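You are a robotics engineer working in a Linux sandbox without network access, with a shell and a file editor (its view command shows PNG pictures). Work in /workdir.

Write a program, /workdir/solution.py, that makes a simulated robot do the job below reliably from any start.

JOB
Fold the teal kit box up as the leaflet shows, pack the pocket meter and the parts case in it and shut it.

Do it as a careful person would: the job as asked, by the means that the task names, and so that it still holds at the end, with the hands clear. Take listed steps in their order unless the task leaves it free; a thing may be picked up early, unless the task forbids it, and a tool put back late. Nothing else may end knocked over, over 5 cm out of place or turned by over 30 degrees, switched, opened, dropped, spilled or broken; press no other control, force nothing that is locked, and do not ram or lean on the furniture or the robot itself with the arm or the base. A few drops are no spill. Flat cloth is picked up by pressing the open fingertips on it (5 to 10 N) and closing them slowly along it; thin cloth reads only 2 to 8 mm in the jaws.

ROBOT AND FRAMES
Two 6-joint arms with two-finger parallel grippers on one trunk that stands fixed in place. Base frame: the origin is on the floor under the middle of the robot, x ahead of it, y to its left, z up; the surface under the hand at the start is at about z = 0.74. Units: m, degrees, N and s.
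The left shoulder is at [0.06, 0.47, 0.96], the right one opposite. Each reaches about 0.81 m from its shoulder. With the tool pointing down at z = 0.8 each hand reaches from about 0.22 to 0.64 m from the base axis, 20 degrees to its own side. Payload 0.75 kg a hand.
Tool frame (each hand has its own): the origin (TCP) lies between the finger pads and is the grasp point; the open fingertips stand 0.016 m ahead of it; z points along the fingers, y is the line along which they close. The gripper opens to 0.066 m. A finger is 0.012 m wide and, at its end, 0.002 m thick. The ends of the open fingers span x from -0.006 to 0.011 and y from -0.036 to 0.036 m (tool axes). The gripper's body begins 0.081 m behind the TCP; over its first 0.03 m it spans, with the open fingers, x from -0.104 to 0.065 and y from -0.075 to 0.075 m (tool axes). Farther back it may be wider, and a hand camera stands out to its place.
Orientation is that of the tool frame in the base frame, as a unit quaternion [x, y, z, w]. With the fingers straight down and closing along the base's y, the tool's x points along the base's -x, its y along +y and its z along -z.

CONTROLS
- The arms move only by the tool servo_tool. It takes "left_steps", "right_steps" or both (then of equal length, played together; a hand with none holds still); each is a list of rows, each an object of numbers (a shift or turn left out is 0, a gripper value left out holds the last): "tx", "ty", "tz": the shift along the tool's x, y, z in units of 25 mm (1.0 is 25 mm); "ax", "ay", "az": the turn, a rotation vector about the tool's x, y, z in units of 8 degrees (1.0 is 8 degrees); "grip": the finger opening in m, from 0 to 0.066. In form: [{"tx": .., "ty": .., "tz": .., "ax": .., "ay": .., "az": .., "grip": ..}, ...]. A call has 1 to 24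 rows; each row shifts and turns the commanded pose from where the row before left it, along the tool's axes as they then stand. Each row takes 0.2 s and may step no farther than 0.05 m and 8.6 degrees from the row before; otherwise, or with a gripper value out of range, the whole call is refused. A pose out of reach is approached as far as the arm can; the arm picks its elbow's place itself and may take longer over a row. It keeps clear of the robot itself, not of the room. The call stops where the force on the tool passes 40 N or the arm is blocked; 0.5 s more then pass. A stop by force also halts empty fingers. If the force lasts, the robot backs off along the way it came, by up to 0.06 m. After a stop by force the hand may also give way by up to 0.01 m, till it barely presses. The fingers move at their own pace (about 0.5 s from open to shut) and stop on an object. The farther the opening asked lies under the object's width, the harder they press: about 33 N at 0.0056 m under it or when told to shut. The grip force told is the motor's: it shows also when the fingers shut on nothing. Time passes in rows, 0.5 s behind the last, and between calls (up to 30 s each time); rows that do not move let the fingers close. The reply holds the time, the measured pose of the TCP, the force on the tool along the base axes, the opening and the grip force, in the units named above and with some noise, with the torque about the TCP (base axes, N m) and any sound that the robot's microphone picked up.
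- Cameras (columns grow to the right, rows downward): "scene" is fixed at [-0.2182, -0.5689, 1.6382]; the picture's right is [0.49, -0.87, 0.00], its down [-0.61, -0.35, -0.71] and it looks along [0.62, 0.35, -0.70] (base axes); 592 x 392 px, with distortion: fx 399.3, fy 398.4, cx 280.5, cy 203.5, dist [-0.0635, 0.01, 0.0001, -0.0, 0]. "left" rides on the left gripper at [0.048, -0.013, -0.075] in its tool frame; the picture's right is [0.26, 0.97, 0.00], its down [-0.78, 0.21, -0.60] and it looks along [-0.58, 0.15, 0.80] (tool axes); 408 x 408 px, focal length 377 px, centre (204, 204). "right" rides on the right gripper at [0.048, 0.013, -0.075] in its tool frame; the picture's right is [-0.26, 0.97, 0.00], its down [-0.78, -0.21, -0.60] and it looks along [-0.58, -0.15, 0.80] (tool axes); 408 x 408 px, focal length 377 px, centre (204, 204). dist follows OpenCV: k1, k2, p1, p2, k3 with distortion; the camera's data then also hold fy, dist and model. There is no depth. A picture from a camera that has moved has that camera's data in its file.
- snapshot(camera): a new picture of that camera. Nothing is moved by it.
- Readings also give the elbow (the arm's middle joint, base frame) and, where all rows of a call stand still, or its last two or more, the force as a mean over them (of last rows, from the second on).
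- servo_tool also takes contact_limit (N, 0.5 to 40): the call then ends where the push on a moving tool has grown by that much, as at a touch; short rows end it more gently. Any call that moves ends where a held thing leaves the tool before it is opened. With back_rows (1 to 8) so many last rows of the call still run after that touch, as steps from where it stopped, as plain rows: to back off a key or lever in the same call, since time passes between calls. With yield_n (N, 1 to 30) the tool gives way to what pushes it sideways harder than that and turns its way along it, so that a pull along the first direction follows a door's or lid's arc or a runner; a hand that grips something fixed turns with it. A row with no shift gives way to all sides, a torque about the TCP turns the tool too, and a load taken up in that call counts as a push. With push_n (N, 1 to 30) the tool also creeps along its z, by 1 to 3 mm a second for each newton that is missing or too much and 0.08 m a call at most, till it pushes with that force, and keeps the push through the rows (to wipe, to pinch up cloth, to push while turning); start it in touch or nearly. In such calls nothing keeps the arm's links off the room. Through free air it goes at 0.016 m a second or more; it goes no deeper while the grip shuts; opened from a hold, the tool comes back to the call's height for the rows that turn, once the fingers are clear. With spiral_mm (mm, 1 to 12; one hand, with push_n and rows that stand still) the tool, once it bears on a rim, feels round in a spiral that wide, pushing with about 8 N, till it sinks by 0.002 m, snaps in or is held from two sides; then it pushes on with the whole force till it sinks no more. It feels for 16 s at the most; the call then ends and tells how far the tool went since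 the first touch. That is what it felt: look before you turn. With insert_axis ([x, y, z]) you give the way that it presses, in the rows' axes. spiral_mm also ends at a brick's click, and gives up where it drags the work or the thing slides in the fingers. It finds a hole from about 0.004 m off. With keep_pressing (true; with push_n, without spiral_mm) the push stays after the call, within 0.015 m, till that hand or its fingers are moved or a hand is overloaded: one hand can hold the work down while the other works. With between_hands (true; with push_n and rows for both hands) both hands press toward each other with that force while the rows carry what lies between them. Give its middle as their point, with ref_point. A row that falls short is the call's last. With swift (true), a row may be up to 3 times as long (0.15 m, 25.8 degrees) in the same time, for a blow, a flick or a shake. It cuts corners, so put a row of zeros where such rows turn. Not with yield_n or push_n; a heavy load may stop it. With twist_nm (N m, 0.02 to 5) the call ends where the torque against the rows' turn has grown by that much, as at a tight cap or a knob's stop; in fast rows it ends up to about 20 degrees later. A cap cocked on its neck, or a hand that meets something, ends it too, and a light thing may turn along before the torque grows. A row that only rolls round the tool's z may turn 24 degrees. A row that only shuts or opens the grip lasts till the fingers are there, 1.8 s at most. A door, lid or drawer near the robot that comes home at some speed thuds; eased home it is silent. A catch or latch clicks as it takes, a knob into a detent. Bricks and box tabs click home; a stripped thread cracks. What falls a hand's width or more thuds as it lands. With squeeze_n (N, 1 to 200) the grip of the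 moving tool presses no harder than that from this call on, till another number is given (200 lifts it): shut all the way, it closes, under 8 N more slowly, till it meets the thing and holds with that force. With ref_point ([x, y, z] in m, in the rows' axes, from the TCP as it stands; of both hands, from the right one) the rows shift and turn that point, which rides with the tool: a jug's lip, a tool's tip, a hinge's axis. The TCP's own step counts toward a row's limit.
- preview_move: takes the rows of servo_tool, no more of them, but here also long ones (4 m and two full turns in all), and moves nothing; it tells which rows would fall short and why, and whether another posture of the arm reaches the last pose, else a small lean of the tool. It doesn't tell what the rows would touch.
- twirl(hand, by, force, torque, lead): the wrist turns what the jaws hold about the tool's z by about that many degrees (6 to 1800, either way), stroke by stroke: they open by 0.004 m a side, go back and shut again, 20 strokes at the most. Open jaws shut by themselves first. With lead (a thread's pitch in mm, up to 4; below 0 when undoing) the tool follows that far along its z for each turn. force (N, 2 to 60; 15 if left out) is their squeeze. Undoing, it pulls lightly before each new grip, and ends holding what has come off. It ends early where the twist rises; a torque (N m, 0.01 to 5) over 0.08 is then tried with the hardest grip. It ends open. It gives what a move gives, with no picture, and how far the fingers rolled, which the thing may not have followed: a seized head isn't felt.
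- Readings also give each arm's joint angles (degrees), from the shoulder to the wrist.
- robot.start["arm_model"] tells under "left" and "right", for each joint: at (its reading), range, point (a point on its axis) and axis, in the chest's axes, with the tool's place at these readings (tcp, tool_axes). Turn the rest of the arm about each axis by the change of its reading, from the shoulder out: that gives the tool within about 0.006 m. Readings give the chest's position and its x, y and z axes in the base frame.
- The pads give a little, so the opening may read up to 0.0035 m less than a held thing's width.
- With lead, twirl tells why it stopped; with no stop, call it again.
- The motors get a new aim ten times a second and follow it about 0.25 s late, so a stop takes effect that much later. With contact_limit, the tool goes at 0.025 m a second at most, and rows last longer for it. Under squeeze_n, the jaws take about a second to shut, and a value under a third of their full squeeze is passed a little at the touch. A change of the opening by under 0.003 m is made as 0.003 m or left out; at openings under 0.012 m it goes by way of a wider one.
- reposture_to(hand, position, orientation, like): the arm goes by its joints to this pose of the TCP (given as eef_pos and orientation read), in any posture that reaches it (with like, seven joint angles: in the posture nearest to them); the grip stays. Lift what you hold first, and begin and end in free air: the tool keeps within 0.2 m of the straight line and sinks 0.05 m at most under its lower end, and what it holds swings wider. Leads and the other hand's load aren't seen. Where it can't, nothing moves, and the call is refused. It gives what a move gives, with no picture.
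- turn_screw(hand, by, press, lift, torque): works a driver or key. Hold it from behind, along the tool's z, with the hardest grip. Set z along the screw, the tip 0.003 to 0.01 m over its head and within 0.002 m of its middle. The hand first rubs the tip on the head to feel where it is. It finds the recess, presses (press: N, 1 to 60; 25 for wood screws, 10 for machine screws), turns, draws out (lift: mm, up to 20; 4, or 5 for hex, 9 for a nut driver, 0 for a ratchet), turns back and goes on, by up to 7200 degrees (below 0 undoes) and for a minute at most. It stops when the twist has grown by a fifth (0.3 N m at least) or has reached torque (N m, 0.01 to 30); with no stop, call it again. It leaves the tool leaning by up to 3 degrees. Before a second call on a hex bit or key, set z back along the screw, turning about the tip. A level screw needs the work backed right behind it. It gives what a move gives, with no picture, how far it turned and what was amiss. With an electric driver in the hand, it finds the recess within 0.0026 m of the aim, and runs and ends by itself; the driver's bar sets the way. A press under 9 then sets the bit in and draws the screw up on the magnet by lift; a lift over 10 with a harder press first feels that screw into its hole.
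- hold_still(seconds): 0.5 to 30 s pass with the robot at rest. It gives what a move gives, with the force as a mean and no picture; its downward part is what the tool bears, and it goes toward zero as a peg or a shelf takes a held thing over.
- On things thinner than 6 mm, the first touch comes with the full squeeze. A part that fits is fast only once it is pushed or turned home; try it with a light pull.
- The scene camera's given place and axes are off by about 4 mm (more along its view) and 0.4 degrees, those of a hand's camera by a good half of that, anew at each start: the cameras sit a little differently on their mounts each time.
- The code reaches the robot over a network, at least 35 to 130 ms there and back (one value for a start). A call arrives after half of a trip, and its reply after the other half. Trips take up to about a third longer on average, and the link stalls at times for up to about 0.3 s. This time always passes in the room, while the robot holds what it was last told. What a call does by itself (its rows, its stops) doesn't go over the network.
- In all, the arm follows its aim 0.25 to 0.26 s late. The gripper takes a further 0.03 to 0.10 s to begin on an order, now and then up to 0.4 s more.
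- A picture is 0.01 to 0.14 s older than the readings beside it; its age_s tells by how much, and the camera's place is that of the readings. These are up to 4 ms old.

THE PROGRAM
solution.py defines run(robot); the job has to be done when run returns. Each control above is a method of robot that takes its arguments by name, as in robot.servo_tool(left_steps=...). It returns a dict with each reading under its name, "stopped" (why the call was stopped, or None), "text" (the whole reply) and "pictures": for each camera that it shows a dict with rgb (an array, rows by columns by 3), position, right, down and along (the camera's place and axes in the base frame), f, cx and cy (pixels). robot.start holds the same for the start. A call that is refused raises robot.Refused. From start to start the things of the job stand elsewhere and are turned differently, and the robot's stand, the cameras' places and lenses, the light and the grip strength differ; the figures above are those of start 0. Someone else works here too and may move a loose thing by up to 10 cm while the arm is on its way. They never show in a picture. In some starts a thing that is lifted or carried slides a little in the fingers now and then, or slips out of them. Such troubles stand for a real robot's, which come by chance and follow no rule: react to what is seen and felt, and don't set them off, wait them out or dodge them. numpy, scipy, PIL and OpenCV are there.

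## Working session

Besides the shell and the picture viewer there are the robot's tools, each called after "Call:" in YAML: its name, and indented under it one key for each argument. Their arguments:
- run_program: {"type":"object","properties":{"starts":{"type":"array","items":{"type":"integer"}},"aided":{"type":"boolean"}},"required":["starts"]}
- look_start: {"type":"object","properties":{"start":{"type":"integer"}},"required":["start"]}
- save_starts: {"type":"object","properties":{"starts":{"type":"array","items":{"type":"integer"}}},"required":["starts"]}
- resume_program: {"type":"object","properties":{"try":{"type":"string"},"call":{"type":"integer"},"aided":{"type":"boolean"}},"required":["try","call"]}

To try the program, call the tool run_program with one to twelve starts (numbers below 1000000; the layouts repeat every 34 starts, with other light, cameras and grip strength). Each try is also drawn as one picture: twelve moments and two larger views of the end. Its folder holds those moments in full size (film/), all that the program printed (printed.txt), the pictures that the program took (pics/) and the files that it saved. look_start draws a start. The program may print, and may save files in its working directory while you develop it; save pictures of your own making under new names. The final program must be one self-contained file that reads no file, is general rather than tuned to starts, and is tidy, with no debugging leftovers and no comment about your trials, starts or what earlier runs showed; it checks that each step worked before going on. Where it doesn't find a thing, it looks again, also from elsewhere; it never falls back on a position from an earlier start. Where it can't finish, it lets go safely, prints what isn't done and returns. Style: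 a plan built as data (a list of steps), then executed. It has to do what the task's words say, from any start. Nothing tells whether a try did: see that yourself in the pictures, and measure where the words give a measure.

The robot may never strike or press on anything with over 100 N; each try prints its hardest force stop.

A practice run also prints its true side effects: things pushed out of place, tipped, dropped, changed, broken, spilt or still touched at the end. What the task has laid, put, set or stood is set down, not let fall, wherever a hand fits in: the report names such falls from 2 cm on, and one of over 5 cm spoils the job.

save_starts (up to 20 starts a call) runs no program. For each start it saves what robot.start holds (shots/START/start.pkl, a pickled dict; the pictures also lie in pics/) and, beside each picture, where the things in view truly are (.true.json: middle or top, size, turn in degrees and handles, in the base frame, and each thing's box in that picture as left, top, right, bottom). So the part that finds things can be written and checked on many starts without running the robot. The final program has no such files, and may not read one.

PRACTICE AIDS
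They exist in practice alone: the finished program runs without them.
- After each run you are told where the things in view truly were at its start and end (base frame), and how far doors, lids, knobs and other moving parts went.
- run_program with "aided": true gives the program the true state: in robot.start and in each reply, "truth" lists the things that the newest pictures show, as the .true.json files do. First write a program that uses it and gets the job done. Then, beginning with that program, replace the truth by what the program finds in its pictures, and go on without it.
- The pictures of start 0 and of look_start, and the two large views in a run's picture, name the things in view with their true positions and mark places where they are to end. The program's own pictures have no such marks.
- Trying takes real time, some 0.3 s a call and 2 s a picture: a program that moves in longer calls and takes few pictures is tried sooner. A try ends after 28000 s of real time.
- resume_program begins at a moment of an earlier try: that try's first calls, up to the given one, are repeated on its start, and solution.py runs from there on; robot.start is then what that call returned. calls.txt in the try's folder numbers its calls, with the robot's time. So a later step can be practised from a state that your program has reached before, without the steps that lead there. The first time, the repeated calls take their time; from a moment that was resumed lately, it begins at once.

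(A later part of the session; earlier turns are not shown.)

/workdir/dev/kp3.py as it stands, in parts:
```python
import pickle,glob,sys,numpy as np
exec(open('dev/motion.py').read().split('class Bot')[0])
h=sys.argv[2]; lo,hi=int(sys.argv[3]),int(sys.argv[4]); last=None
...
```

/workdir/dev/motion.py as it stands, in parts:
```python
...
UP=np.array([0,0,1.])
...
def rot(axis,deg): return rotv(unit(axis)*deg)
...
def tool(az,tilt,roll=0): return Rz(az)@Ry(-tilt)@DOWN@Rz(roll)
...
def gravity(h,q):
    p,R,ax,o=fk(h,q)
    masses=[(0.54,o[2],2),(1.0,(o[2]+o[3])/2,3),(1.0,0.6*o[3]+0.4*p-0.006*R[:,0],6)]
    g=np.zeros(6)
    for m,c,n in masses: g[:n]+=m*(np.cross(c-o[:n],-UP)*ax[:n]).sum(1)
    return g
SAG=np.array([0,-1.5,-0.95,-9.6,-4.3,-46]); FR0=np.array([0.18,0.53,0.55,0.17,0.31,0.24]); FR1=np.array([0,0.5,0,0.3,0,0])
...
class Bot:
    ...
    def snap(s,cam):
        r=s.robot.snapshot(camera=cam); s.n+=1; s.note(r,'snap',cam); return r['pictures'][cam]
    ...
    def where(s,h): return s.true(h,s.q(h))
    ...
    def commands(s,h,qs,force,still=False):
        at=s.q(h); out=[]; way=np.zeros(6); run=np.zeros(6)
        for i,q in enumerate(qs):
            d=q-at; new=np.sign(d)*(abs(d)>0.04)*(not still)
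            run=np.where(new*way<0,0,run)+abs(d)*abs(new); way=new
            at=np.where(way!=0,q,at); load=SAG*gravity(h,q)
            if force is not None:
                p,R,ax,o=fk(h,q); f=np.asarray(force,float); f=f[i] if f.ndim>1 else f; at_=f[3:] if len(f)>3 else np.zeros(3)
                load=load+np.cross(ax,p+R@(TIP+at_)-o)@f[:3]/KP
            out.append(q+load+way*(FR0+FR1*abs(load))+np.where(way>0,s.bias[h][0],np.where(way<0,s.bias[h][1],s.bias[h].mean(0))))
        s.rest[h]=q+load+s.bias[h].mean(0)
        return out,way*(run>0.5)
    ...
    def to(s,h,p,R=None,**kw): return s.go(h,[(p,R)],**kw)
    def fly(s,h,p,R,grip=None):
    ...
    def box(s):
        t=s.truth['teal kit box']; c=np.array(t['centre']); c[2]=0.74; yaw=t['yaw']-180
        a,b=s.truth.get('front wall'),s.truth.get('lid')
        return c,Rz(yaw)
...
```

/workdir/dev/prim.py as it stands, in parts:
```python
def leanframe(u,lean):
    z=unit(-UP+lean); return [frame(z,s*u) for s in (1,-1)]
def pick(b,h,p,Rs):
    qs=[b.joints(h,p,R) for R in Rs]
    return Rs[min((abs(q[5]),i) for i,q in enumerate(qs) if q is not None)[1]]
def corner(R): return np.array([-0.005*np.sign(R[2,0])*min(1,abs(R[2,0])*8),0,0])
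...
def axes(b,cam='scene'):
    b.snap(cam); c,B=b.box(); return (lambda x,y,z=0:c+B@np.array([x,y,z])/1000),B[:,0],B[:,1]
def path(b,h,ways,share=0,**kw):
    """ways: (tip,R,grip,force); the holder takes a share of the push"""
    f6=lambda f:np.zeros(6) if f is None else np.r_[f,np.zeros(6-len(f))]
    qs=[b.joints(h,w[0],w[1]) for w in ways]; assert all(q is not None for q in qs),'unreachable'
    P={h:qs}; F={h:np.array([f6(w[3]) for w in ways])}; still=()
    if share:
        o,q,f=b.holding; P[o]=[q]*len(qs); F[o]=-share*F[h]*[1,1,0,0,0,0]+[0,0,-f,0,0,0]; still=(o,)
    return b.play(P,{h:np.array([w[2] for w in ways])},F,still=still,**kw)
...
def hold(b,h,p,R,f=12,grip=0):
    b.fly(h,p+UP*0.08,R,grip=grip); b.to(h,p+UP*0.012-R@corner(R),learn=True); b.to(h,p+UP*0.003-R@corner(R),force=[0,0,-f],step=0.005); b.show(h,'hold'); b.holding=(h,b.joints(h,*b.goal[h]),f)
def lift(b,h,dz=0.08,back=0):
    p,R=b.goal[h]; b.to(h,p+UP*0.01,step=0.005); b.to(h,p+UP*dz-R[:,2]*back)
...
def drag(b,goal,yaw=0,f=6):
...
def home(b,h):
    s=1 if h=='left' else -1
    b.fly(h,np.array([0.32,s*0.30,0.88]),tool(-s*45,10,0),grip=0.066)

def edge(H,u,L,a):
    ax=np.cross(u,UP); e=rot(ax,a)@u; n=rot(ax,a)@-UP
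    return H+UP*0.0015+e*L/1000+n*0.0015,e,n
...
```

```bash
cd /workdir; python3 - <<'EOF'
import re
s=open('dev/motion.py').read()
s=s.replace("at=np.where(way!=0,q,at); load=SAG*gravity(h,q)","at=np.where(way!=0,q,at); load=sag=SAG*gravity(h,q)")
s=s.replace("way*(FR0+FR1*abs(load))","way*(FR0+FR1*np.maximum(abs(load),abs(sag)))")
open('dev/motion.py','w').write(s)
s=open('dev/prim.py').read()
s=s.replace("b.to(h,p+UP*0.003-R@corner(R),force=[0,0,-f],step=0.005)","b.to(h,p+UP*0.002-R@corner(R),force=[0,0,-f],step=0.005)")
s+='''
def fold(b,h,H,u,L,lean,top,ramp=7,push=8,first=35,w=0.06,share=0.45,wend=0.022,verbose=True):
    ax=np.cross(u,UP); R=pick(b,h,H,[rot(ax,-ramp)@R for R in leanframe(u,lean)]); down=rot(ax,-ramp)@-UP
    off=lambda w:-rot(ax,-ramp)@u*w/2-R@corner(R)
    pt=R.T@-off(w); E=H+u*L/1000+off(w)
    show=(lambda t:b.show(h,t)) if verbose else (lambda t:0)
    b.fly(h,E+u*0.006+UP*0.04,R,grip=w)
    b.to(h,E+u*0.006+UP*0.005,step=0.012,learn=True)
    ways=[(E+u*o/1000+UP*z/1000,R,w,[*(-UP*2-u*f),*pt]) for o,z,f in ((6,2,0),(6,0,0),(4,0,1),(2,0,2),(0,0,3),(-1,0,push*.7),(-2,0,push),(-2,0,push))]
    path(b,h,ways,share=share); show('push')
    for part in np.array_split(np.arange(0,first+1,2.5),2):
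        ways=[]
        for a in part:
            p,e,n=edge(H-u*0.002,u,L,a); f=np.interp(a,[0,15,25,45],[0,2.3,3,3.3])
            ways.append((p+off(w),R,w,[*(-e*push-n*f),*pt]))
        path(b,h,ways,share=share); show('lifted %d'%a)
    p,e,n=edge(H,u,L,first)
    path(b,h,[(p+off(w)+u*0.003,R,w,None),(E+u*0.006+UP*0.022,R,w,None),(E+u*0.007+UP*0.012,R,w,None),(E+u*0.007+UP*0.005,R,w,None),(E+u*0.007+UP*0.001,R,w,None)],share=share); show('off')
    def arc(a,f=1):
        Ed,e,n=edge(H,u,L,a)
        p=Ed+down*0.011 if a<90-ramp else Ed-e*0.010
        p[2]=max(p[2],H[2]+0.001); ww=np.interp(a,[50,120],[w,wend])
        return p+off(ww),R,ww,rot(ax,max(a,np.interp(a,[0,90],[80,90])))@UP*np.interp(a,[10,30,60],[4,4,3.3])*f
    for part in np.array_split(np.linspace(12,top,int((top-12)/5)+2),3):
        path(b,h,[arc(a) for a in part],share=share); show('swept %d'%part[-1])
    path(b,h,[arc(a,f) for a,f in zip(np.linspace(top-12,max(top-60,60),4),(.6,.3,0,0))],share=share); lift(b,h,0.05); show('done')
'''
open('dev/prim.py','w').write(s)
EOF
cat > dev/exp.py <<'EOF'
def body(b):
    for s in (-1,1):
        W,X,Y=axes(b)
        if s>0:
            drag(b,np.array([0.358,0.06,0.74]),0); home(b,'left'); W,X,Y=axes(b)
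        hold(b,'right',W(-s*20,-8),tool(85,45,0),22)
        W,X,Y=axes(b)
        fold(b,'left',W(s*86.5,15),s*X,48.9,-Y*0.4,138); b.show('right')
        lift(b,'right',0.07)
    W,X,Y=axes(b); b.show('left')
EOF
cat > mk <<'EOF'
#!/bin/bash
cd /workdir; cat dev/motion.py dev/prim.py dev/exp.py > solution.py; python3 -c "import ast;ast.parse(open('solution.py').read())"
EOF
chmod +x mk; ./mk
```

```text
(no output)
```

Call:
resume_program:
  try: "031_start0"
  call: 18
  aided: true

```text
start 0: the program ran to its end; ended at 105 s after 52 calls; force stops 0; side effects: none; picture: runs/033_start0/film.png
truly, at the start (base frame, m): teal kit box middle [0.414, -0.004, 0.742], turned 169.0 degrees; pocket meter middle [0.435, 0.295, 0.748], turned 27.0 degrees; teal kit box inside top [0.413, -0.005, 0.743], turned 169.0 degrees; parts case middle [0.573, -0.283, 0.748], turned -154.0 degrees; teal kit box right front ear middle [0.326, 0.128, 0.742], turned to 0.0 degrees (shut 90.0, open 0.0); teal kit box wall top middle [0.44, 0.133, 0.742], turned to 0.0 degrees (shut 90.0, open 0.0); teal kit box inner wall middle [0.445, 0.16, 0.742], turned to 0.0 degrees (shut 90.0, open 0.0); teal kit box front wall middle [0.434, 0.106, 0.742], turned to 0.0 degrees (shut 90.0, open 0.0); teal kit box right side middle [0.304, 0.017, 0.742], turned to -0.0 degrees (shut 90.0, open 0.0); teal kit box left front ear middle [0.544, 0.086, 0.742], turned to 0.0 degrees (shut 90.0, open 0.0); teal kit box right back ear middle [0.284, -0.092, 0.742], turned to -0.0 degrees (shut 90.0, open 0.0); teal kit box left side middle [0.523, -0.025, 0.742], turned to -0.0 degrees (shut 90.0, open 0.0); parts holder middle [0.58, -0.86, 0.75], turned -90.0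 degrees; teal kit box back wall middle [0.393, -0.113, 0.742], turned to -0.1 degrees (shut 90.0, open 0.0); orange pulley middle [0.351, 0.475, 0.762], turned 180.0 degrees; box leaflet middle [0.68, 0.042, 0.873], turned -101.0 degrees
truly, at the end (base frame, m): teal kit box middle [0.362, 0.057, 0.741], turned -180.0 degrees; pocket meter middle [0.434, 0.304, 0.748], turned 24.0 degrees; teal kit box inside top [0.362, 0.056, 0.743], turned -180.0 degrees; parts case middle [0.573, -0.283, 0.748], turned -154.0 degrees; teal kit box left side middle [0.46, 0.058, 0.763], turned to 62.7 degrees (shut 90.0, open 0.0); teal kit box right side middle [0.266, 0.057, 0.764], turned to 66.8 degrees (shut 90.0, open 0.0); teal kit box back wall middle [0.363, -0.054, 0.742], turned to 0.0 degrees (shut 90.0, open 0.0); teal kit box left front ear middle [0.459, 0.171, 0.763], turned to 0.1 degrees (shut 90.0, open 0.0); teal kit box right back ear middle [0.266, -0.054, 0.764], turned to -0.5 degrees (shut 90.0, open 0.0); teal kit box left back ear middle [0.461, -0.053, 0.763], turned to 0.1 degrees (shut 90.0, open 0.0); teal kit box front wall middle [0.361, 0.169, 0.742], turned to 0.4 degrees (shut 90.0, open 0.0); teal kit box right front ear middle [0.265, 0.169, 0.764], turned to -0.5 degrees (shut 90.0, open 0.0); teal kit box wall top middle [0.361, 0.196, 0.742], turned to 0.4 degrees (shut 90.0, open 0.0); teal kit box inner wall middle [0.361, 0.224, 0.742], turned to 0.2 degrees (shut 90.0, open 0.0); teal kit box lid middle [0.364, -0.16, 0.741], turned to -0.0 degrees (shut 90.0, open 0.0); box leaflet middle [0.68, 0.042, 0.873], turned -101.0 degrees
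truly, parts that move: teal kit box right front ear turns from 90 (shut) to 0 (open) degrees: 0 at the start, -0.5 to 0.3 on the way, -0.5 at the end; teal kit box wall top turns from 90 (shut) to 0 (open) degrees: 0 at the start, -0.1 to 0.4 on the way, 0.4 at the end; teal kit box inner wall turns from 90 (shut) to 0 (open) degrees: 0 at the start, 0 to 0.2 on the way, 0.2 at the end; teal kit box front wall turns from 90 (shut) to 0 (open) degrees: 0 at the start, -0.1 to 0.7 on the way, 0.4 at the end; teal kit box right side turns from 90 (shut) to 0 (open) degrees: -0 at the start, -0 to 134.3 on the way, 66.8 at the end; teal kit box left front ear turns from 90 (shut) to 0 (open) degrees: 0 at the start, 0 to 0.4 on the way, 0.1 at the end; teal kit box right back ear turns from 90 (shut) to 0 (open) degrees: -0 at the start, -0.5 to 0.1 on the way, -0.5 at the end; teal kit box left side turns from 90 (shut) to 0 (open) degrees: -0 at the start, -0 to 126 on the way, 62.7 at the end
```

```bash
cd /workdir; ./o | cut -c1-200; tail -3 runs/033*/printed.txt
```

```text
== /workdir/runs/033_start0
#22 hold r tip [18.0 -6.9 4.7] err [-2.2 -2.4 -0.8] 1.9d F [-13.8 -14.9 31.2] w0.0 | box [0.393, 0.048, 0.741] 179.0 0 
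#26 push l tip [-107.7 10.8 5.9] err [-1.8 -0.5 0.4] 1.1d F [-12.5 2.3 0.3] w62.0 | box [0.395, 0.047, 0.741] 179.0 0 
#27 lifted 17 l tip [-106.4 10.8 16.7] err [-0.1 -0.6 -3.6] 1.2d F [-15.6 -1.6 -13.1] w62.4 | box [0.397, 0.045, 0.741] 178.0 0 rs=13
#28 lifted 35 l tip [-100.4 10.9 32.5] err [0.7 -0.6 -1.3] 1.4d F [-16.2 3.6 -6.6] w62.0 | box [0.398, 0.045, 0.741] 178.0 0 rs=33
#29 off l tip [-118.8 11.7 6.5] err [-0.6 0.5 0.0] 0.3d F [-6.6 8.7 7.0] w60.1 | box [0.398, 0.045, 0.741] 178.0 0 rs=10
#30 swept 50 l tip [-96.3 10.9 32.4] err [-3.1 -0.8 -0.6] 1.1d F [-11.2 3.7 -8.4] w61.2 | box [0.398, 0.045, 0.741] 178.0 0 rs=42
#31 swept 94 l tip [-70.0 10.7 46.8] err [2.7 -1.3 2.4] 0.8d F [-13.3 11.1 5.5] w36.7 | box [0.398, 0.045, 0.741] 178.0 0 rs=94
#32 swept 138 l tip [-51.4 11.0 33.8] err [1.8 -1.4 2.0] 0.8d F [-10.8 9.4 7.8] w23.0 | box [0.398, 0.045, 0.741] 178.0 0 rs=134
#35 done l tip [-80.2 11.4 93.5] err [-0.2 -0.5 0.8] 0.4d F [-0.6 1.3 -8.7] w44.9 | box [0.398, 0.045, 0.741] 178.0 0 rs=67
#35  r tip [15.9 -7.0 4.8] err [0.7 -5.7 -0.8] 2.8d F [3.7 0.4 21.8] w0.0 | box [0.398, 0.045, 0.741] 178.0 0 rs=67
#41 hold l tip [0.5 107.7 4.5] err [-2.1 0.8 1.2] 0.4d F [-6.1 3.8 16.8] w65.9 | box [0.398, 0.044, 0.742] 178.0 0 rs=67
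#44 hold r tip [-1.2 -197.1 3.6] err [-2.4 -2.3 0.3] 0.8d F [-7.5 -7.8 18.7] w65.5 | box [0.399, 0.044, 0.742] 178.0 0 rs=67
#45 dragged l tip [-6.7 110.0 5.1] err [-3.2 1.2 0.8] 0.7d F [12.3 -8.7 -2.5] w65.9 | box [0.364, 0.057, 0.742] 180.0 0 rs=67
#45 dragged r tip [-7.5 -195.8 3.6] err [-3.9 -3.0 -0.7] 0.9d F [11.7 8.7 -3.7] w65.9 | box [0.364, 0.057, 0.742] 180.0 0 rs=67
#54 hold r tip [-20.7 -6.5 4.9] err [0.0 -2.0 -0.7] 1.6d F [-3.9 -7.8 28.6] w0.0 | box [0.364, 0.058, 0.741] 180.0 0 rs=67
#58 push l tip [101.9 9.8 8.7] err [-2.9 -0.5 3.2] 1.0d F [12.5 -1.2 -2.1] w62.4 | box [0.363, 0.058, 0.741] 180.0 0 ls=6 rs=67
#59 lifted 17 l tip [79.4 -0.6 22.7] err [-24.6 -10.9 2.4] 3.5d F [13.9 -11.3 -6.0] w60.1 | box [0.362, 0.058, 0.741] -180.0 0 ls=4 rs=67
#60 lifted 35 l tip [69.9 2.0 28.5] err [-28.0 -8.4 -5.3] 4.3d F [18.2 -14.5 -6.4] w60.1 | box [0.362, 0.058, 0.741] -180.0 0 ls=4 rs=67
#61 off l tip [116.8 9.9 7.9] err [1.9 -0.4 1.4] 0.6d F [-14.9 12.2 5.8] w60.1 | box [0.362, 0.058, 0.741] -180.0 0 ls=4 rs=67
#62 swept 50 l tip [89.2 8.3 36.0] err [-0.7 -2.0 3.0] 0.7d F [23.2 -13.7 -8.3] w60.8 | box [0.362, 0.058, 0.741] -180.0 0 ls=46 rs=67
#63 swept 94 l tip [67.2 8.2 46.9] err [-2.2 -2.1 2.5] 0.8d F [20.1 -12.8 -5.2] w36.3 | box [0.362, 0.058, 0.741] -180.0 0 ls=91 rs=67
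#64 swept 138 l tip [48.7 8.7 38.0] err [-1.2 -1.7 6.2] 0.6d F [15.4 -11.1 -0.5] w22.6 | box [0.362, 0.058, 0.741] -180.0 0 ls=126 rs=67
#67 done l tip [78.2 10.7 96.2] err [1.4 0.4 3.5] 0.6d F [-0.8 0.6 -8.8] w44.5 | box [0.362, 0.058, 0.741] -180.0 0 ls=63 rs=67
#67  r tip [-20.6 -7.4 5.0] err [-1.9 -2.9 -0.5] 2.3d F [5.4 6.8 16.9] w0.0 | box [0.362, 0.058, 0.741] -180.0 0 ls=63 rs=67
#70  l tip [78.3 11.3 96.4] err [1.5 -0.0 3.7] 0.7d F [9.5 -6.9 0.6] w44.5 | box [0.362, 0.057, 0.741] -180.0 0 ls=63 rs=67
```

```bash
cd /workdir; ./res 033 70; cat >> dev/prim.py <<'EOF'
def ear(b,h,s,f,top=160,r=42,t=25):
    c,B=b.box(); W=lambda v:c+B@np.asarray(v,float)/1000
    th0=b.truth['left side' if s>0 else 'right side']['now']
    R=tool(-55*f,15,0)
    def at(ph,back=6,k=1):
        th=np.radians(th0+8*k*np.cos(np.radians(max(ph,0)))); ph=np.radians(ph)
        e=np.array([s*np.cos(th),0,np.sin(th)]); m=np.array([-s*np.sin(th),0,np.cos(th)]); y=np.array([0,f,0])
        d=y*np.cos(ph)+m*np.sin(ph); n=m*np.cos(ph)-y*np.sin(ph)
        return W(np.array([s*86.5,f*83.3,1.5])+e*t+d*r-n*back),R,0.0,B@n*3*k
    p0=at(0,28,0)[0]; p0[2]=0.764
    b.fly(h,p0+UP*0.06,R,grip=0); b.to(h,p0,learn=True); b.show(h,'beside')
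    for part in np.array_split(np.arange(0,top+1,10),3):
        path(b,h,[at(a,np.interp(a,[0,90,150],[12,8,5])) for a in part],share=0.4); b.show(h,'ear %d'%part[-1])
    path(b,h,[at(a,6,k) for a,k in ((top-15,.6),(top-35,.3),(top-55,0))],share=0.4)
    p=b.goal[h][0].copy(); p[2]=0.83; b.to(h,p); b.show(h,'up')
EOF
cat > dev/exp.py <<'EOF'
def body(b):
    W,X,Y=axes(b)
    for h,o,f in (('left','right',1),('right','left',-1)):
        hold(b,o,W(0,-45*f),tool(80*f,40,0),14)
        for s in (-1,1):
            W,X,Y=axes(b)
            ear(b,h,s,f)
        lift(b,o,0.09)
        home(b,o)
    W,X,Y=axes(b); b.show('left')
EOF
./mk
```

```text
/workdir/runs/033_start0 105.3 snap
```

Call:
resume_program:
  try: "033_start0"
  call: 70
  aided: true

```text
start 0: the program ran to its end; ended at 173 s after 46 calls; force stops 0; side effects: none; picture: runs/034_start0/film.png
truly, at the start (base frame, m): teal kit box middle [0.414, -0.004, 0.742], turned 169.0 degrees; pocket meter middle [0.435, 0.295, 0.748], turned 27.0 degrees; teal kit box inside top [0.413, -0.005, 0.743], turned 169.0 degrees; parts case middle [0.573, -0.283, 0.748], turned -154.0 degrees; teal kit box right front ear middle [0.326, 0.128, 0.742], turned to 0.0 degrees (shut 90.0, open 0.0); teal kit box wall top middle [0.44, 0.133, 0.742], turned to 0.0 degrees (shut 90.0, open 0.0); teal kit box inner wall middle [0.445, 0.16, 0.742], turned to 0.0 degrees (shut 90.0, open 0.0); teal kit box front wall middle [0.434, 0.106, 0.742], turned to 0.0 degrees (shut 90.0, open 0.0); teal kit box right side middle [0.304, 0.017, 0.742], turned to -0.0 degrees (shut 90.0, open 0.0); teal kit box left front ear middle [0.544, 0.086, 0.742], turned to 0.0 degrees (shut 90.0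, open 0.0); teal kit box right back ear middle [0.284, -0.092, 0.742], turned to -0.0 degrees (shut 90.0, open 0.0); teal kit box left side middle [0.523, -0.025, 0.742], turned to -0.0 degrees (shut 90.0, open 0.0); parts holder middle [0.58, -0.86, 0.75], turned -90.0 degrees; teal kit box back wall middle [0.393, -0.113, 0.742], turned to -0.1 degrees (shut 90.0, open 0.0); orange pulley middle [0.351, 0.475, 0.762], turned 180.0 degrees; box leaflet middle [0.68, 0.042, 0.873], turned -101.0 degrees
truly, at the end (base frame, m): teal kit box middle [0.365, 0.058, 0.742], turned -180.0 degrees; pocket meter middle [0.434, 0.304, 0.748], turned 24.0 degrees; teal kit box inside top [0.365, 0.056, 0.743], turned -180.0 degrees; parts case middle [0.573, -0.283, 0.748], turned -154.0 degrees; teal kit box left back ear middle [0.448, -0.028, 0.778], turned to 84.2 degrees (shut 90.0, open 0.0); teal kit box left side middle [0.468, 0.058, 0.76], turned to 49.1 degrees (shut 90.0, open 0.0); teal kit box back wall middle [0.366, -0.053, 0.742], turned to -0.0 degrees (shut 90.0, open 0.0); teal kit box right back ear middle [0.287, -0.027, 0.777], turned to 88.0 degrees (shut 90.0, open 0.0); teal kit box inner wall middle [0.365, 0.224, 0.742], turned to 0.2 degrees (shut 90.0, open 0.0); teal kit box left front ear middle [0.446, 0.145, 0.779], turned to 82.2 degrees (shut 90.0, open 0.0); teal kit box left lid wing middle [0.467, -0.162, 0.742], turned to 0.1 degrees (shut 90.0, open 0.0); teal kit box wall top middle [0.365, 0.197, 0.742], turned to 0.4 degrees (shut 90.0, open 0.0); teal kit box lid middle [0.366, -0.159, 0.741], turned to 0.0 degrees (shut 90.0, open 0.0); teal kit box right front ear middle [0.288, 0.144, 0.778], turned to 83.4 degrees (shut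 90.0, open 0.0); teal kit box front wall middle [0.365, 0.169, 0.742], turned to 0.3 degrees (shut 90.0, open 0.0); teal kit box right side middle [0.264, 0.058, 0.761], turned to 53.8 degrees (shut 90.0, open 0.0)
truly, parts that move: teal kit box right front ear turns from 90 (shut) to 0 (open) degrees: 0 at the start, -0.5 to 164.9 on the way, 83.4 at the end; teal kit box wall top turns from 90 (shut) to 0 (open) degrees: 0 at the start, -0.1 to 0.4 on the way, 0.4 at the end; teal kit box inner wall turns from 90 (shut) to 0 (open) degrees: 0 at the start, 0 to 0.2 on the way, 0.2 at the end; teal kit box front wall turns from 90 (shut) to 0 (open) degrees: 0 at the start, -0.1 to 0.7 on the way, 0.3 at the end; teal kit box right side turns from 90 (shut) to 0 (open) degrees: -0 at the start, -0 to 134.3 on the way, 53.8 at the end; teal kit box left front ear turns from 90 (shut) to 0 (open) degrees: 0 at the start, 0 to 163 on the way, 82.2 at the end; teal kit box right back ear turns from 90 (shut) to 0 (open) degrees: -0 at the start, -0.5 to 172 on the way, 88 at the end; teal kit box left side turns from 90 (shut) to 0 (open) degrees: -0 at the start, -0 to 126 on the way, 49.1 at the end
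```

```bash
cd /workdir; ./o | cut -c1-200; tail -3 runs/034*/printed.txt
```

```text
== /workdir/runs/034_start0
#74 hold r tip [-1.1 -45.1 4.5] err [-0.8 -2.9 -0.7] 0.9d F [-9.4 -14.1 24.8] w0.0 | box [0.363, 0.058, 0.741] -180.0 0 ls=63 rs=67
   plate near -5
#77 beside l tip [-122.2 125.0 24.7] err [-0.1 0.7 0.7] 0.5d F [0.3 -3.5 7.1] w0.0 | box [0.363, 0.059, 0.741] -180.0 0 ls=63 rs=67
#78 ear 50 l tip [-66.5 114.2 34.7] err [3.1 -3.6 1.4] 0.8d F [-9.2 8.0 3.4] w0.0 | box [0.363, 0.058, 0.741] -180.0 0 ls=63 rfe=51 rs=83
#79 ear 110 l tip [-63.5 71.1 42.7] err [-3.7 -4.4 0.4] 0.6d F [-7.3 11.2 3.2] w0.0 | box [0.363, 0.058, 0.741] -180.0 0 ls=63 rfe=117 rs=75
#80 ear 160 l tip [-88.1 43.7 30.8] err [-5.2 -1.9 -2.0] 0.4d F [-0.7 4.7 5.8] w0.0 | box [0.363, 0.058, 0.741] -180.0 0 ls=63 rfe=165 rs=59
#82 up l tip [-59.1 76.4 89.9] err [-1.4 -1.8 -0.1] 0.4d F [0.8 2.0 -9.2] w0.0 | box [0.363, 0.058, 0.741] -180.0 0 ls=63 rfe=84 rs=59
#85 beside l tip [121.0 126.1 22.8] err [-1.9 0.8 -1.2] 0.2d F [4.2 -2.2 5.4] w0.0 | box [0.363, 0.058, 0.741] -180.0 0 ls=63 rfe=84 rs=59
#86 ear 50 l tip [69.6 111.0 38.7] err [-2.4 -6.8 4.2] 0.8d F [14.5 -8.0 -6.3] w0.0 | box [0.363, 0.058, 0.741] -180.0 0 lfe=53 ls=78 rfe=84 rs=59
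#87 ear 110 l tip [61.8 69.9 43.9] err [-1.1 -5.6 -0.3] 0.8d F [-10.3 12.0 2.8] w0.0 | box [0.363, 0.058, 0.741] -180.0 0 lfe=115 ls=59 rfe=84 rs=59
#88 ear 160 l tip [88.2 44.8 31.9] err [3.0 -0.7 -1.0] 0.5d F [-13.7 9.9 3.8] w0.0 | box [0.363, 0.058, 0.741] -180.0 0 lfe=163 ls=50 rfe=84 rs=59
#90 up l tip [61.0 76.9 92.8] err [0.4 -1.3 2.8] 0.7d F [-0.5 1.3 -8.8] w0.0 | box [0.363, 0.058, 0.741] -180.0 0 lfe=83 ls=50 rfe=84 rs=59
#96 hold l tip [-1.1 44.5 3.6] err [-0.8 2.3 -1.6] 1.1d F [-13.5 11.0 26.7] w0.0 | box [0.364, 0.057, 0.741] -180.0 0 lfe=82 ls=50 rfe=83 rs=59
   plate near 0
#99 beside r tip [-123.3 -128.0 22.5] err [0.1 -2.7 -1.5] 0.3d F [2.5 3.9 4.8] w0.0 | box [0.364, 0.057, 0.741] -180.0 0 lfe=82 ls=50 rfe=83 rs=59
   plate near 10
#100 ear 50 r tip [-72.5 -114.7 36.5] err [2.8 4.1 1.1] 1.0d F [-9.7 -14.2 2.5] w0.0 | box [0.365, 0.058, 0.741] -180.0 0 lfe=82 ls=50 rbe=47 rfe=83 rs=78
#101 ear 110 r tip [-70.6 -71.4 46.2] err [-3.7 5.1 0.5] 0.6d F [-6.0 -16.6 2.3] w0.0 | box [0.365, 0.058, 0.741] -180.0 0 lfe=82 ls=50 rbe=123 rfe=83 rs=71
#102 ear 160 r tip [-94.4 -43.3 30.3] err [-6.1 3.2 -2.7] 0.4d F [-5.4 -16.8 4.1] w0.0 | box [0.365, 0.058, 0.741] -180.0 0 lfe=82 ls=50 rbe=172 rfe=83 rs=52
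#104 up r tip [-65.9 -77.8 93.0] err [-0.4 1.4 3.0] 0.7d F [-1.2 -2.1 -8.7] w0.0 | box [0.366, 0.058, 0.741] -180.0 0 lfe=82 ls=50 rbe=88 rfe=83 rs=54
#107 beside r tip [123.7 -125.5 21.9] err [-0.3 -0.2 -2.1] 0.3d F [3.8 3.9 4.5] w0.0 | box [0.366, 0.058, 0.741] -180.0 0 lfe=82 ls=50 rbe=88 rfe=83 rs=54
#108 ear 50 r tip [75.4 -111.6 42.3] err [-3.8 6.2 5.5] 0.5d F [16.2 14.4 -8.1] w0.0 | box [0.366, 0.058, 0.741] -180.0 0 lbe=50 lfe=82 ls=73 rbe=88 rfe=83 rs=54
#109 ear 110 r tip [71.3 -69.7 50.7] err [-1.0 5.8 2.5] 1.0d F [-15.3 -18.4 2.2] w0.0 | box [0.366, 0.058, 0.741] -180.0 0 lbe=117 lfe=82 ls=57 rbe=88 rfe=83 rs=54
#110 ear 160 r tip [97.2 -47.1 32.5] err [4.4 -1.5 -0.0] 0.4d F [-19.9 -22.1 2.6] w0.0 | box [0.365, 0.058, 0.741] -180.0 0 lbe=166 lfe=82 ls=49 rbe=88 rfe=83 rs=54
#112 up r tip [72.3 -76.8 95.2] err [1.4 1.4 5.2] 0.5d F [-2.2 -1.5 -8.5] w0.0 | box [0.365, 0.058, 0.741] -180.0 0 lbe=84 lfe=82 ls=49 rbe=88 rfe=83 rs=54
#116  l tip [-44.4 240.0 141.8] err [0.6 -2.0 1.8] 0.4d F [10.5 -7.1 -3.5] w65.9 | box [0.365, 0.058, 0.742] -180.0 0 lbe=84 lfe=82 ls=49 rbe=88 rfe=83 rs=54
```

```bash
cd /workdir; ls runs/034_start0/film runs/034_start0/pics; python3 -c "
import cv2,glob
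f=sorted(glob.glob('runs/034_start0/pics/*scene.png'))[-1]; im=cv2.imread(f)[130:310,110:380]; cv2.imwrite('view/a.png',cv2.resize(im,None,fx=3,fy=3,interpolation=cv2.INTER_CUBIC))"
```

```text
runs/034_start0/film:
00_24s.png
01_36s.png
02_55s.png
03_68s.png
04_79s.png
05_97s.png
06_105s.png
07_116s.png
08_129s.png
09_144s.png
10_165s.png
11_173s.png

runs/034_start0/pics:
090_scene.json
090_scene.png
091_scene.json
091_scene.png
095_scene.json
095_scene.png
104_scene.json
104_scene.png
120_scene.json
120_scene.png
129_scene.json
129_scene.png
141_scene.json
141_scene.png
```

View /workdir/view/a.png

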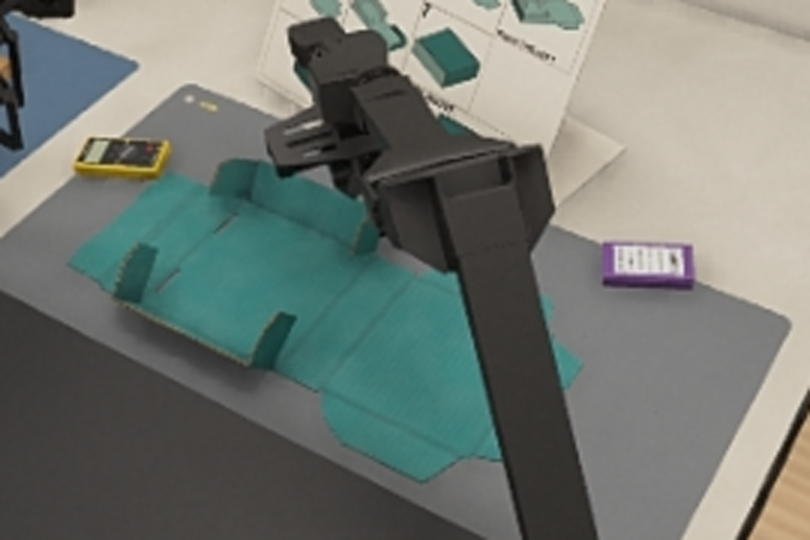

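```bash
cd /workdir; ./res 031 18; python3 - <<'EOF'
s=open('dev/prim.py').read()
s=s.replace("np.interp(a,[10,30,60],[4,4,3.3])*f","np.interp(a,[10,30,60,125,160],[4,4,3.3,4,11])*f")
s=s.replace("    for part in np.array_split(np.linspace(12,top,int((top-12)/5)+2),3):","    for part in np.array_split(np.linspace(12,top,int((top-12)/5)+2),2):")
s+='''
def nudge(b,h,H,u,L,lean,ramp=7,push=8,first=35,w=0.06,share=0.45,stiff=1):
    ax=np.cross(u,UP); R=pick(b,h,H,[rot(ax,-ramp)@R for R in leanframe(u,lean)])
    off=-rot(ax,-ramp)@u*w/2-R@corner(R)
    pt=R.T@-off; E=H+u*L/1000+off
    b.fly(h,E+u*0.006+UP*0.04,R,grip=w)
    b.to(h,E+u*0.006+UP*0.005,step=0.012,learn=True)
    ways=[(E+u*o/1000+UP*z/1000,R,w,[*(-UP*2-u*f),*pt]) for o,z,f in ((6,2,0),(6,0,0),(4,0,1),(2,0,2),(0,0,3),(-1,0,push*.7),(-2,0,push),(-2,0,push))]
    path(b,h,ways,share=share); b.show(h,'push')
    for part in np.array_split(np.linspace(0,first,16),2):
        ways=[]
        for a in part:
            p,e,n=edge(H-u*0.002,u,L,a); f=np.interp(a,[0,15,25,45],[0,2.3,3,3.3])*stiff
            ways.append((p+off,R,w,[*(-e*push-n*f),*pt]))
        path(b,h,ways,share=share); b.show(h,'lifted %d'%a)
    p,e,n=edge(H,u,L,first)
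    path(b,h,[(p+off+u*0.004,R,w,None),(p+off+u*0.02,R,w,None),(E+u*0.02+UP*0.05,R,w,None)],share=share); b.show(h,'off')
def front(b,h='left'):
    W,X,Y=axes(b)
    nudge(b,h,W(0,86.5),Y,102.6,-Y*0,ramp=12,push=6,first=32,stiff=0.5)
    W,X,Y=axes(b)
    U=lambda a:np.array([np.cos(np.radians(a)),np.sin(np.radians(a))])
    P=lambda al,T,d:np.array([86.5,1.5])+49.2*U(al)+6.7*U(al+T/2)+d*U(al+T)+2.5*U(al+T-90)
    R0=pick(b,h,W(0,150,50),[rot(X,-45)@R for R in leanframe(Y,0)]); R0=rot(X,45)@R0
    def way(p,tilt,w,f=(0,0)):
        m=p+U(-tilt)*w/2; R=rot(X,-tilt)@R0
        return W(0,m[0],m[1]),R,w/1000,Y*f[0]+UP*f[1]
    t,R,w,_=way(np.array([205,6]),45,0)
    b.fly(h,t+UP*0.04,R,grip=0); b.to(h,t,learn=True); b.show(h,'beside')
    ways=[way(np.array([y,6]),45,0) for y in (198,191,184)]+[way(np.array([180,9]),45,0)]
    for al in np.arange(10,91,5):
        p=P(al,al/4.5,np.interp(al,[10,90],[36,32])); ways.append(way(p,45,np.clip((p[1]-20)*0.9,0,49),U(al+90)*2))
    path(b,h,ways,share=0.4); b.show(h,'upright')
    path(b,h,[way(P(90,T,np.interp(T,[20,90],[32,28])),45,49,U(180+T)*4.5) for T in np.arange(25,91,5)],share=0.4); b.show(h,'level'); b.snap('scene'); b.snap(h)
    Q=np.array([88.,22])
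    for Ts in (np.arange(95,141,5),np.arange(145,181,5)):
        ways=[]
        for T in Ts:
            p=P(90,T,28); ways.append(way(p,np.degrees(np.arctan2(p[1]-Q[1],Q[0]-p[0])),np.linalg.norm(p-Q)-2,U(180+T)*4.5+[-4,0]))
        path(b,h,ways,share=0.4); b.show(h,'rolled %d'%T); b.snap('scene'); b.snap(h)
    t,R,w,f=ways[-1]
    path(b,h,[(t,R,0.004,f)]*3); b.show(h,'pinched')
    path(b,h,[(t-Y*0.001*k,R,0.004,-Y*2*k-UP*k) for k in (1,2,3)],share=0.4); b.show(h,'in'); b.snap('scene'); b.snap(h)
    path(b,h,[(t,R,0.03,None)]*3); b.show(h,'open'); lift(b,h,0.07); b.snap('scene'); b.show(h,'up')
'''
open('dev/prim.py','w').write(s)
EOF
cat > dev/exp.py <<'EOF'
def body(b):
    for s in (-1,1):
        W,X,Y=axes(b)
        if s>0:
            drag(b,np.array([0.358,0.04,0.74]),0); home(b,'left'); W,X,Y=axes(b)
        hold(b,'right',W(-s*25,-8),tool(85,45,0),20)
        W,X,Y=axes(b)
        fold(b,'left',W(s*86.5,15),s*X,48.9,-Y*0.4,160)
        lift(b,'right',0.07)
    W,X,Y=axes(b); home(b,'left')
    for h,o,f in (('right','left',-1),('left','right',1)):
        home(b,h)
        hold(b,o,W(0,-45*f),tool(80*f,30,0),14)
        for s in (-1,1):
            W,X,Y=axes(b)
            ear(b,h,s,f,top=155 if f<0 else 145)
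        lift(b,o,0.09)
    home(b,'left'); W,X,Y=axes(b)
    hold(b,'right',W(0,-15),tool(88,35,0),18)
    front(b)
EOF
./mk
```

```text
/workdir/runs/031_start0 24.5 snap
```

Call:
resume_program:
  try: "031_start0"
  call: 18
  aided: true

```text
start 0: the program ran to its end; ended at 218 s after 130 calls; force stops 1, the hardest at 44 N; side effects: kit box is still touched; picture: runs/035_start0/film.png
truly, at the start (base frame, m): teal kit box middle [0.414, -0.004, 0.742], turned 169.0 degrees; pocket meter middle [0.435, 0.295, 0.748], turned 27.0 degrees; teal kit box inside top [0.413, -0.005, 0.743], turned 169.0 degrees; parts case middle [0.573, -0.283, 0.748], turned -154.0 degrees; teal kit box right front ear middle [0.326, 0.128, 0.742], turned to 0.0 degrees (shut 90.0, open 0.0); teal kit box wall top middle [0.44, 0.133, 0.742], turned to 0.0 degrees (shut 90.0, open 0.0); teal kit box inner wall middle [0.445, 0.16, 0.742], turned to 0.0 degrees (shut 90.0, open 0.0); teal kit box front wall middle [0.434, 0.106, 0.742], turned to 0.0 degrees (shut 90.0, open 0.0); teal kit box right side middle [0.304, 0.017, 0.742], turned to -0.0 degrees (shut 90.0, open 0.0); teal kit box left front ear middle [0.544, 0.086, 0.742], turned to 0.0 degrees (shut 90.0, open 0.0); teal kit box right back ear middle [0.284, -0.092, 0.742], turned to -0.0 degrees (shut 90.0, open 0.0); teal kit box left side middle [0.523, -0.025, 0.742], turned to -0.0 degrees (shut 90.0, open 0.0); parts holder middle [0.58, -0.86, 0.75], turned -90.0 degrees; teal kit box back wall middle [0.393, -0.113, 0.742], turned to -0.1 degrees (shut 90.0, open 0.0); orange pulley middle [0.351, 0.475, 0.762], turned 180.0 degrees; box leaflet middle [0.68, 0.042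, 0.873], turned -101.0 degrees
truly, at the end (base frame, m): teal kit box middle [0.365, 0.038, 0.741], turned 180.0 degrees; pocket meter middle [0.435, 0.295, 0.748], turned 27.0 degrees; teal kit box inside top [0.365, 0.036, 0.743], turned 180.0 degrees; parts case middle [0.573, -0.283, 0.748], turned -154.0 degrees; teal kit box back wall middle [0.365, -0.074, 0.742], turned to 0.1 degrees (shut 90.0, open 0.0); teal kit box left back ear middle [0.437, -0.051, 0.775], turned to 78.6 degrees (shut 90.0, open 0.0); teal kit box right back ear middle [0.294, -0.048, 0.775], turned to 83.7 degrees (shut 90.0, open 0.0); teal kit box left side middle [0.462, 0.037, 0.764], turned to 64.6 degrees (shut 90.0, open 0.0); teal kit box right side middle [0.269, 0.038, 0.764], turned to 66.9 degrees (shut 90.0, open 0.0); teal kit box left front ear middle [0.437, 0.129, 0.776], turned to 72.8 degrees (shut 90.0, open 0.0); teal kit box right front ear middle [0.295, 0.128, 0.775], turned to 76.7 degrees (shut 90.0, open 0.0); teal kit box front wall middle [0.365, 0.149, 0.743], turned to 3.9 degrees (shut 90.0, open 0.0); teal kit box wall top middle [0.365, 0.177, 0.745], turned to 3.9 degrees (shut 90.0, open 0.0); teal kit box inner wall middle [0.366, 0.204, 0.75], turned to 1.1 degrees (shut 90.0, open 0.0); teal kit box lid middle [0.364, -0.18, 0.742], turned to -0.1 degrees (shut 90.0, open 0.0); teal kit box left lid wing middle [0.465, -0.183, 0.742], turned to 0.1 degrees (shut 90.0, open 0.0)
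truly, parts that move: teal kit box right front ear turns from 90 (shut) to 0 (open) degrees: 0 at the start, -27.9 to 151.4 on the way, 76.7 at the end; teal kit box wall top turns from 90 (shut) to 0 (open) degrees: 0 at the start, -0.1 to 17.2 on the way, 3.9 at the end; teal kit box inner wall turns from 90 (shut) to 0 (open) degrees: 0 at the start, -0.4 to 14 on the way, 1.1 at the end; teal kit box front wall turns from 90 (shut) to 0 (open) degrees: 0 at the start, -0.1 to 20.4 on the way, 3.9 at the end; teal kit box right side turns from 90 (shut) to 0 (open) degrees: -0 at the start, -0 to 147.6 on the way, 66.9 at the end; teal kit box left front ear turns from 90 (shut) to 0 (open) degrees: 0 at the start, -26.3 to 145.4 on the way, 72.8 at the end; teal kit box right back ear turns from 90 (shut) to 0 (open) degrees: -0 at the start, -27.9 to 166 on the way, 83.7 at the end; teal kit box left side turns from 90 (shut) to 0 (open) degrees: -0 at the start, -0 to 147 on the way, 64.6 at the end
```

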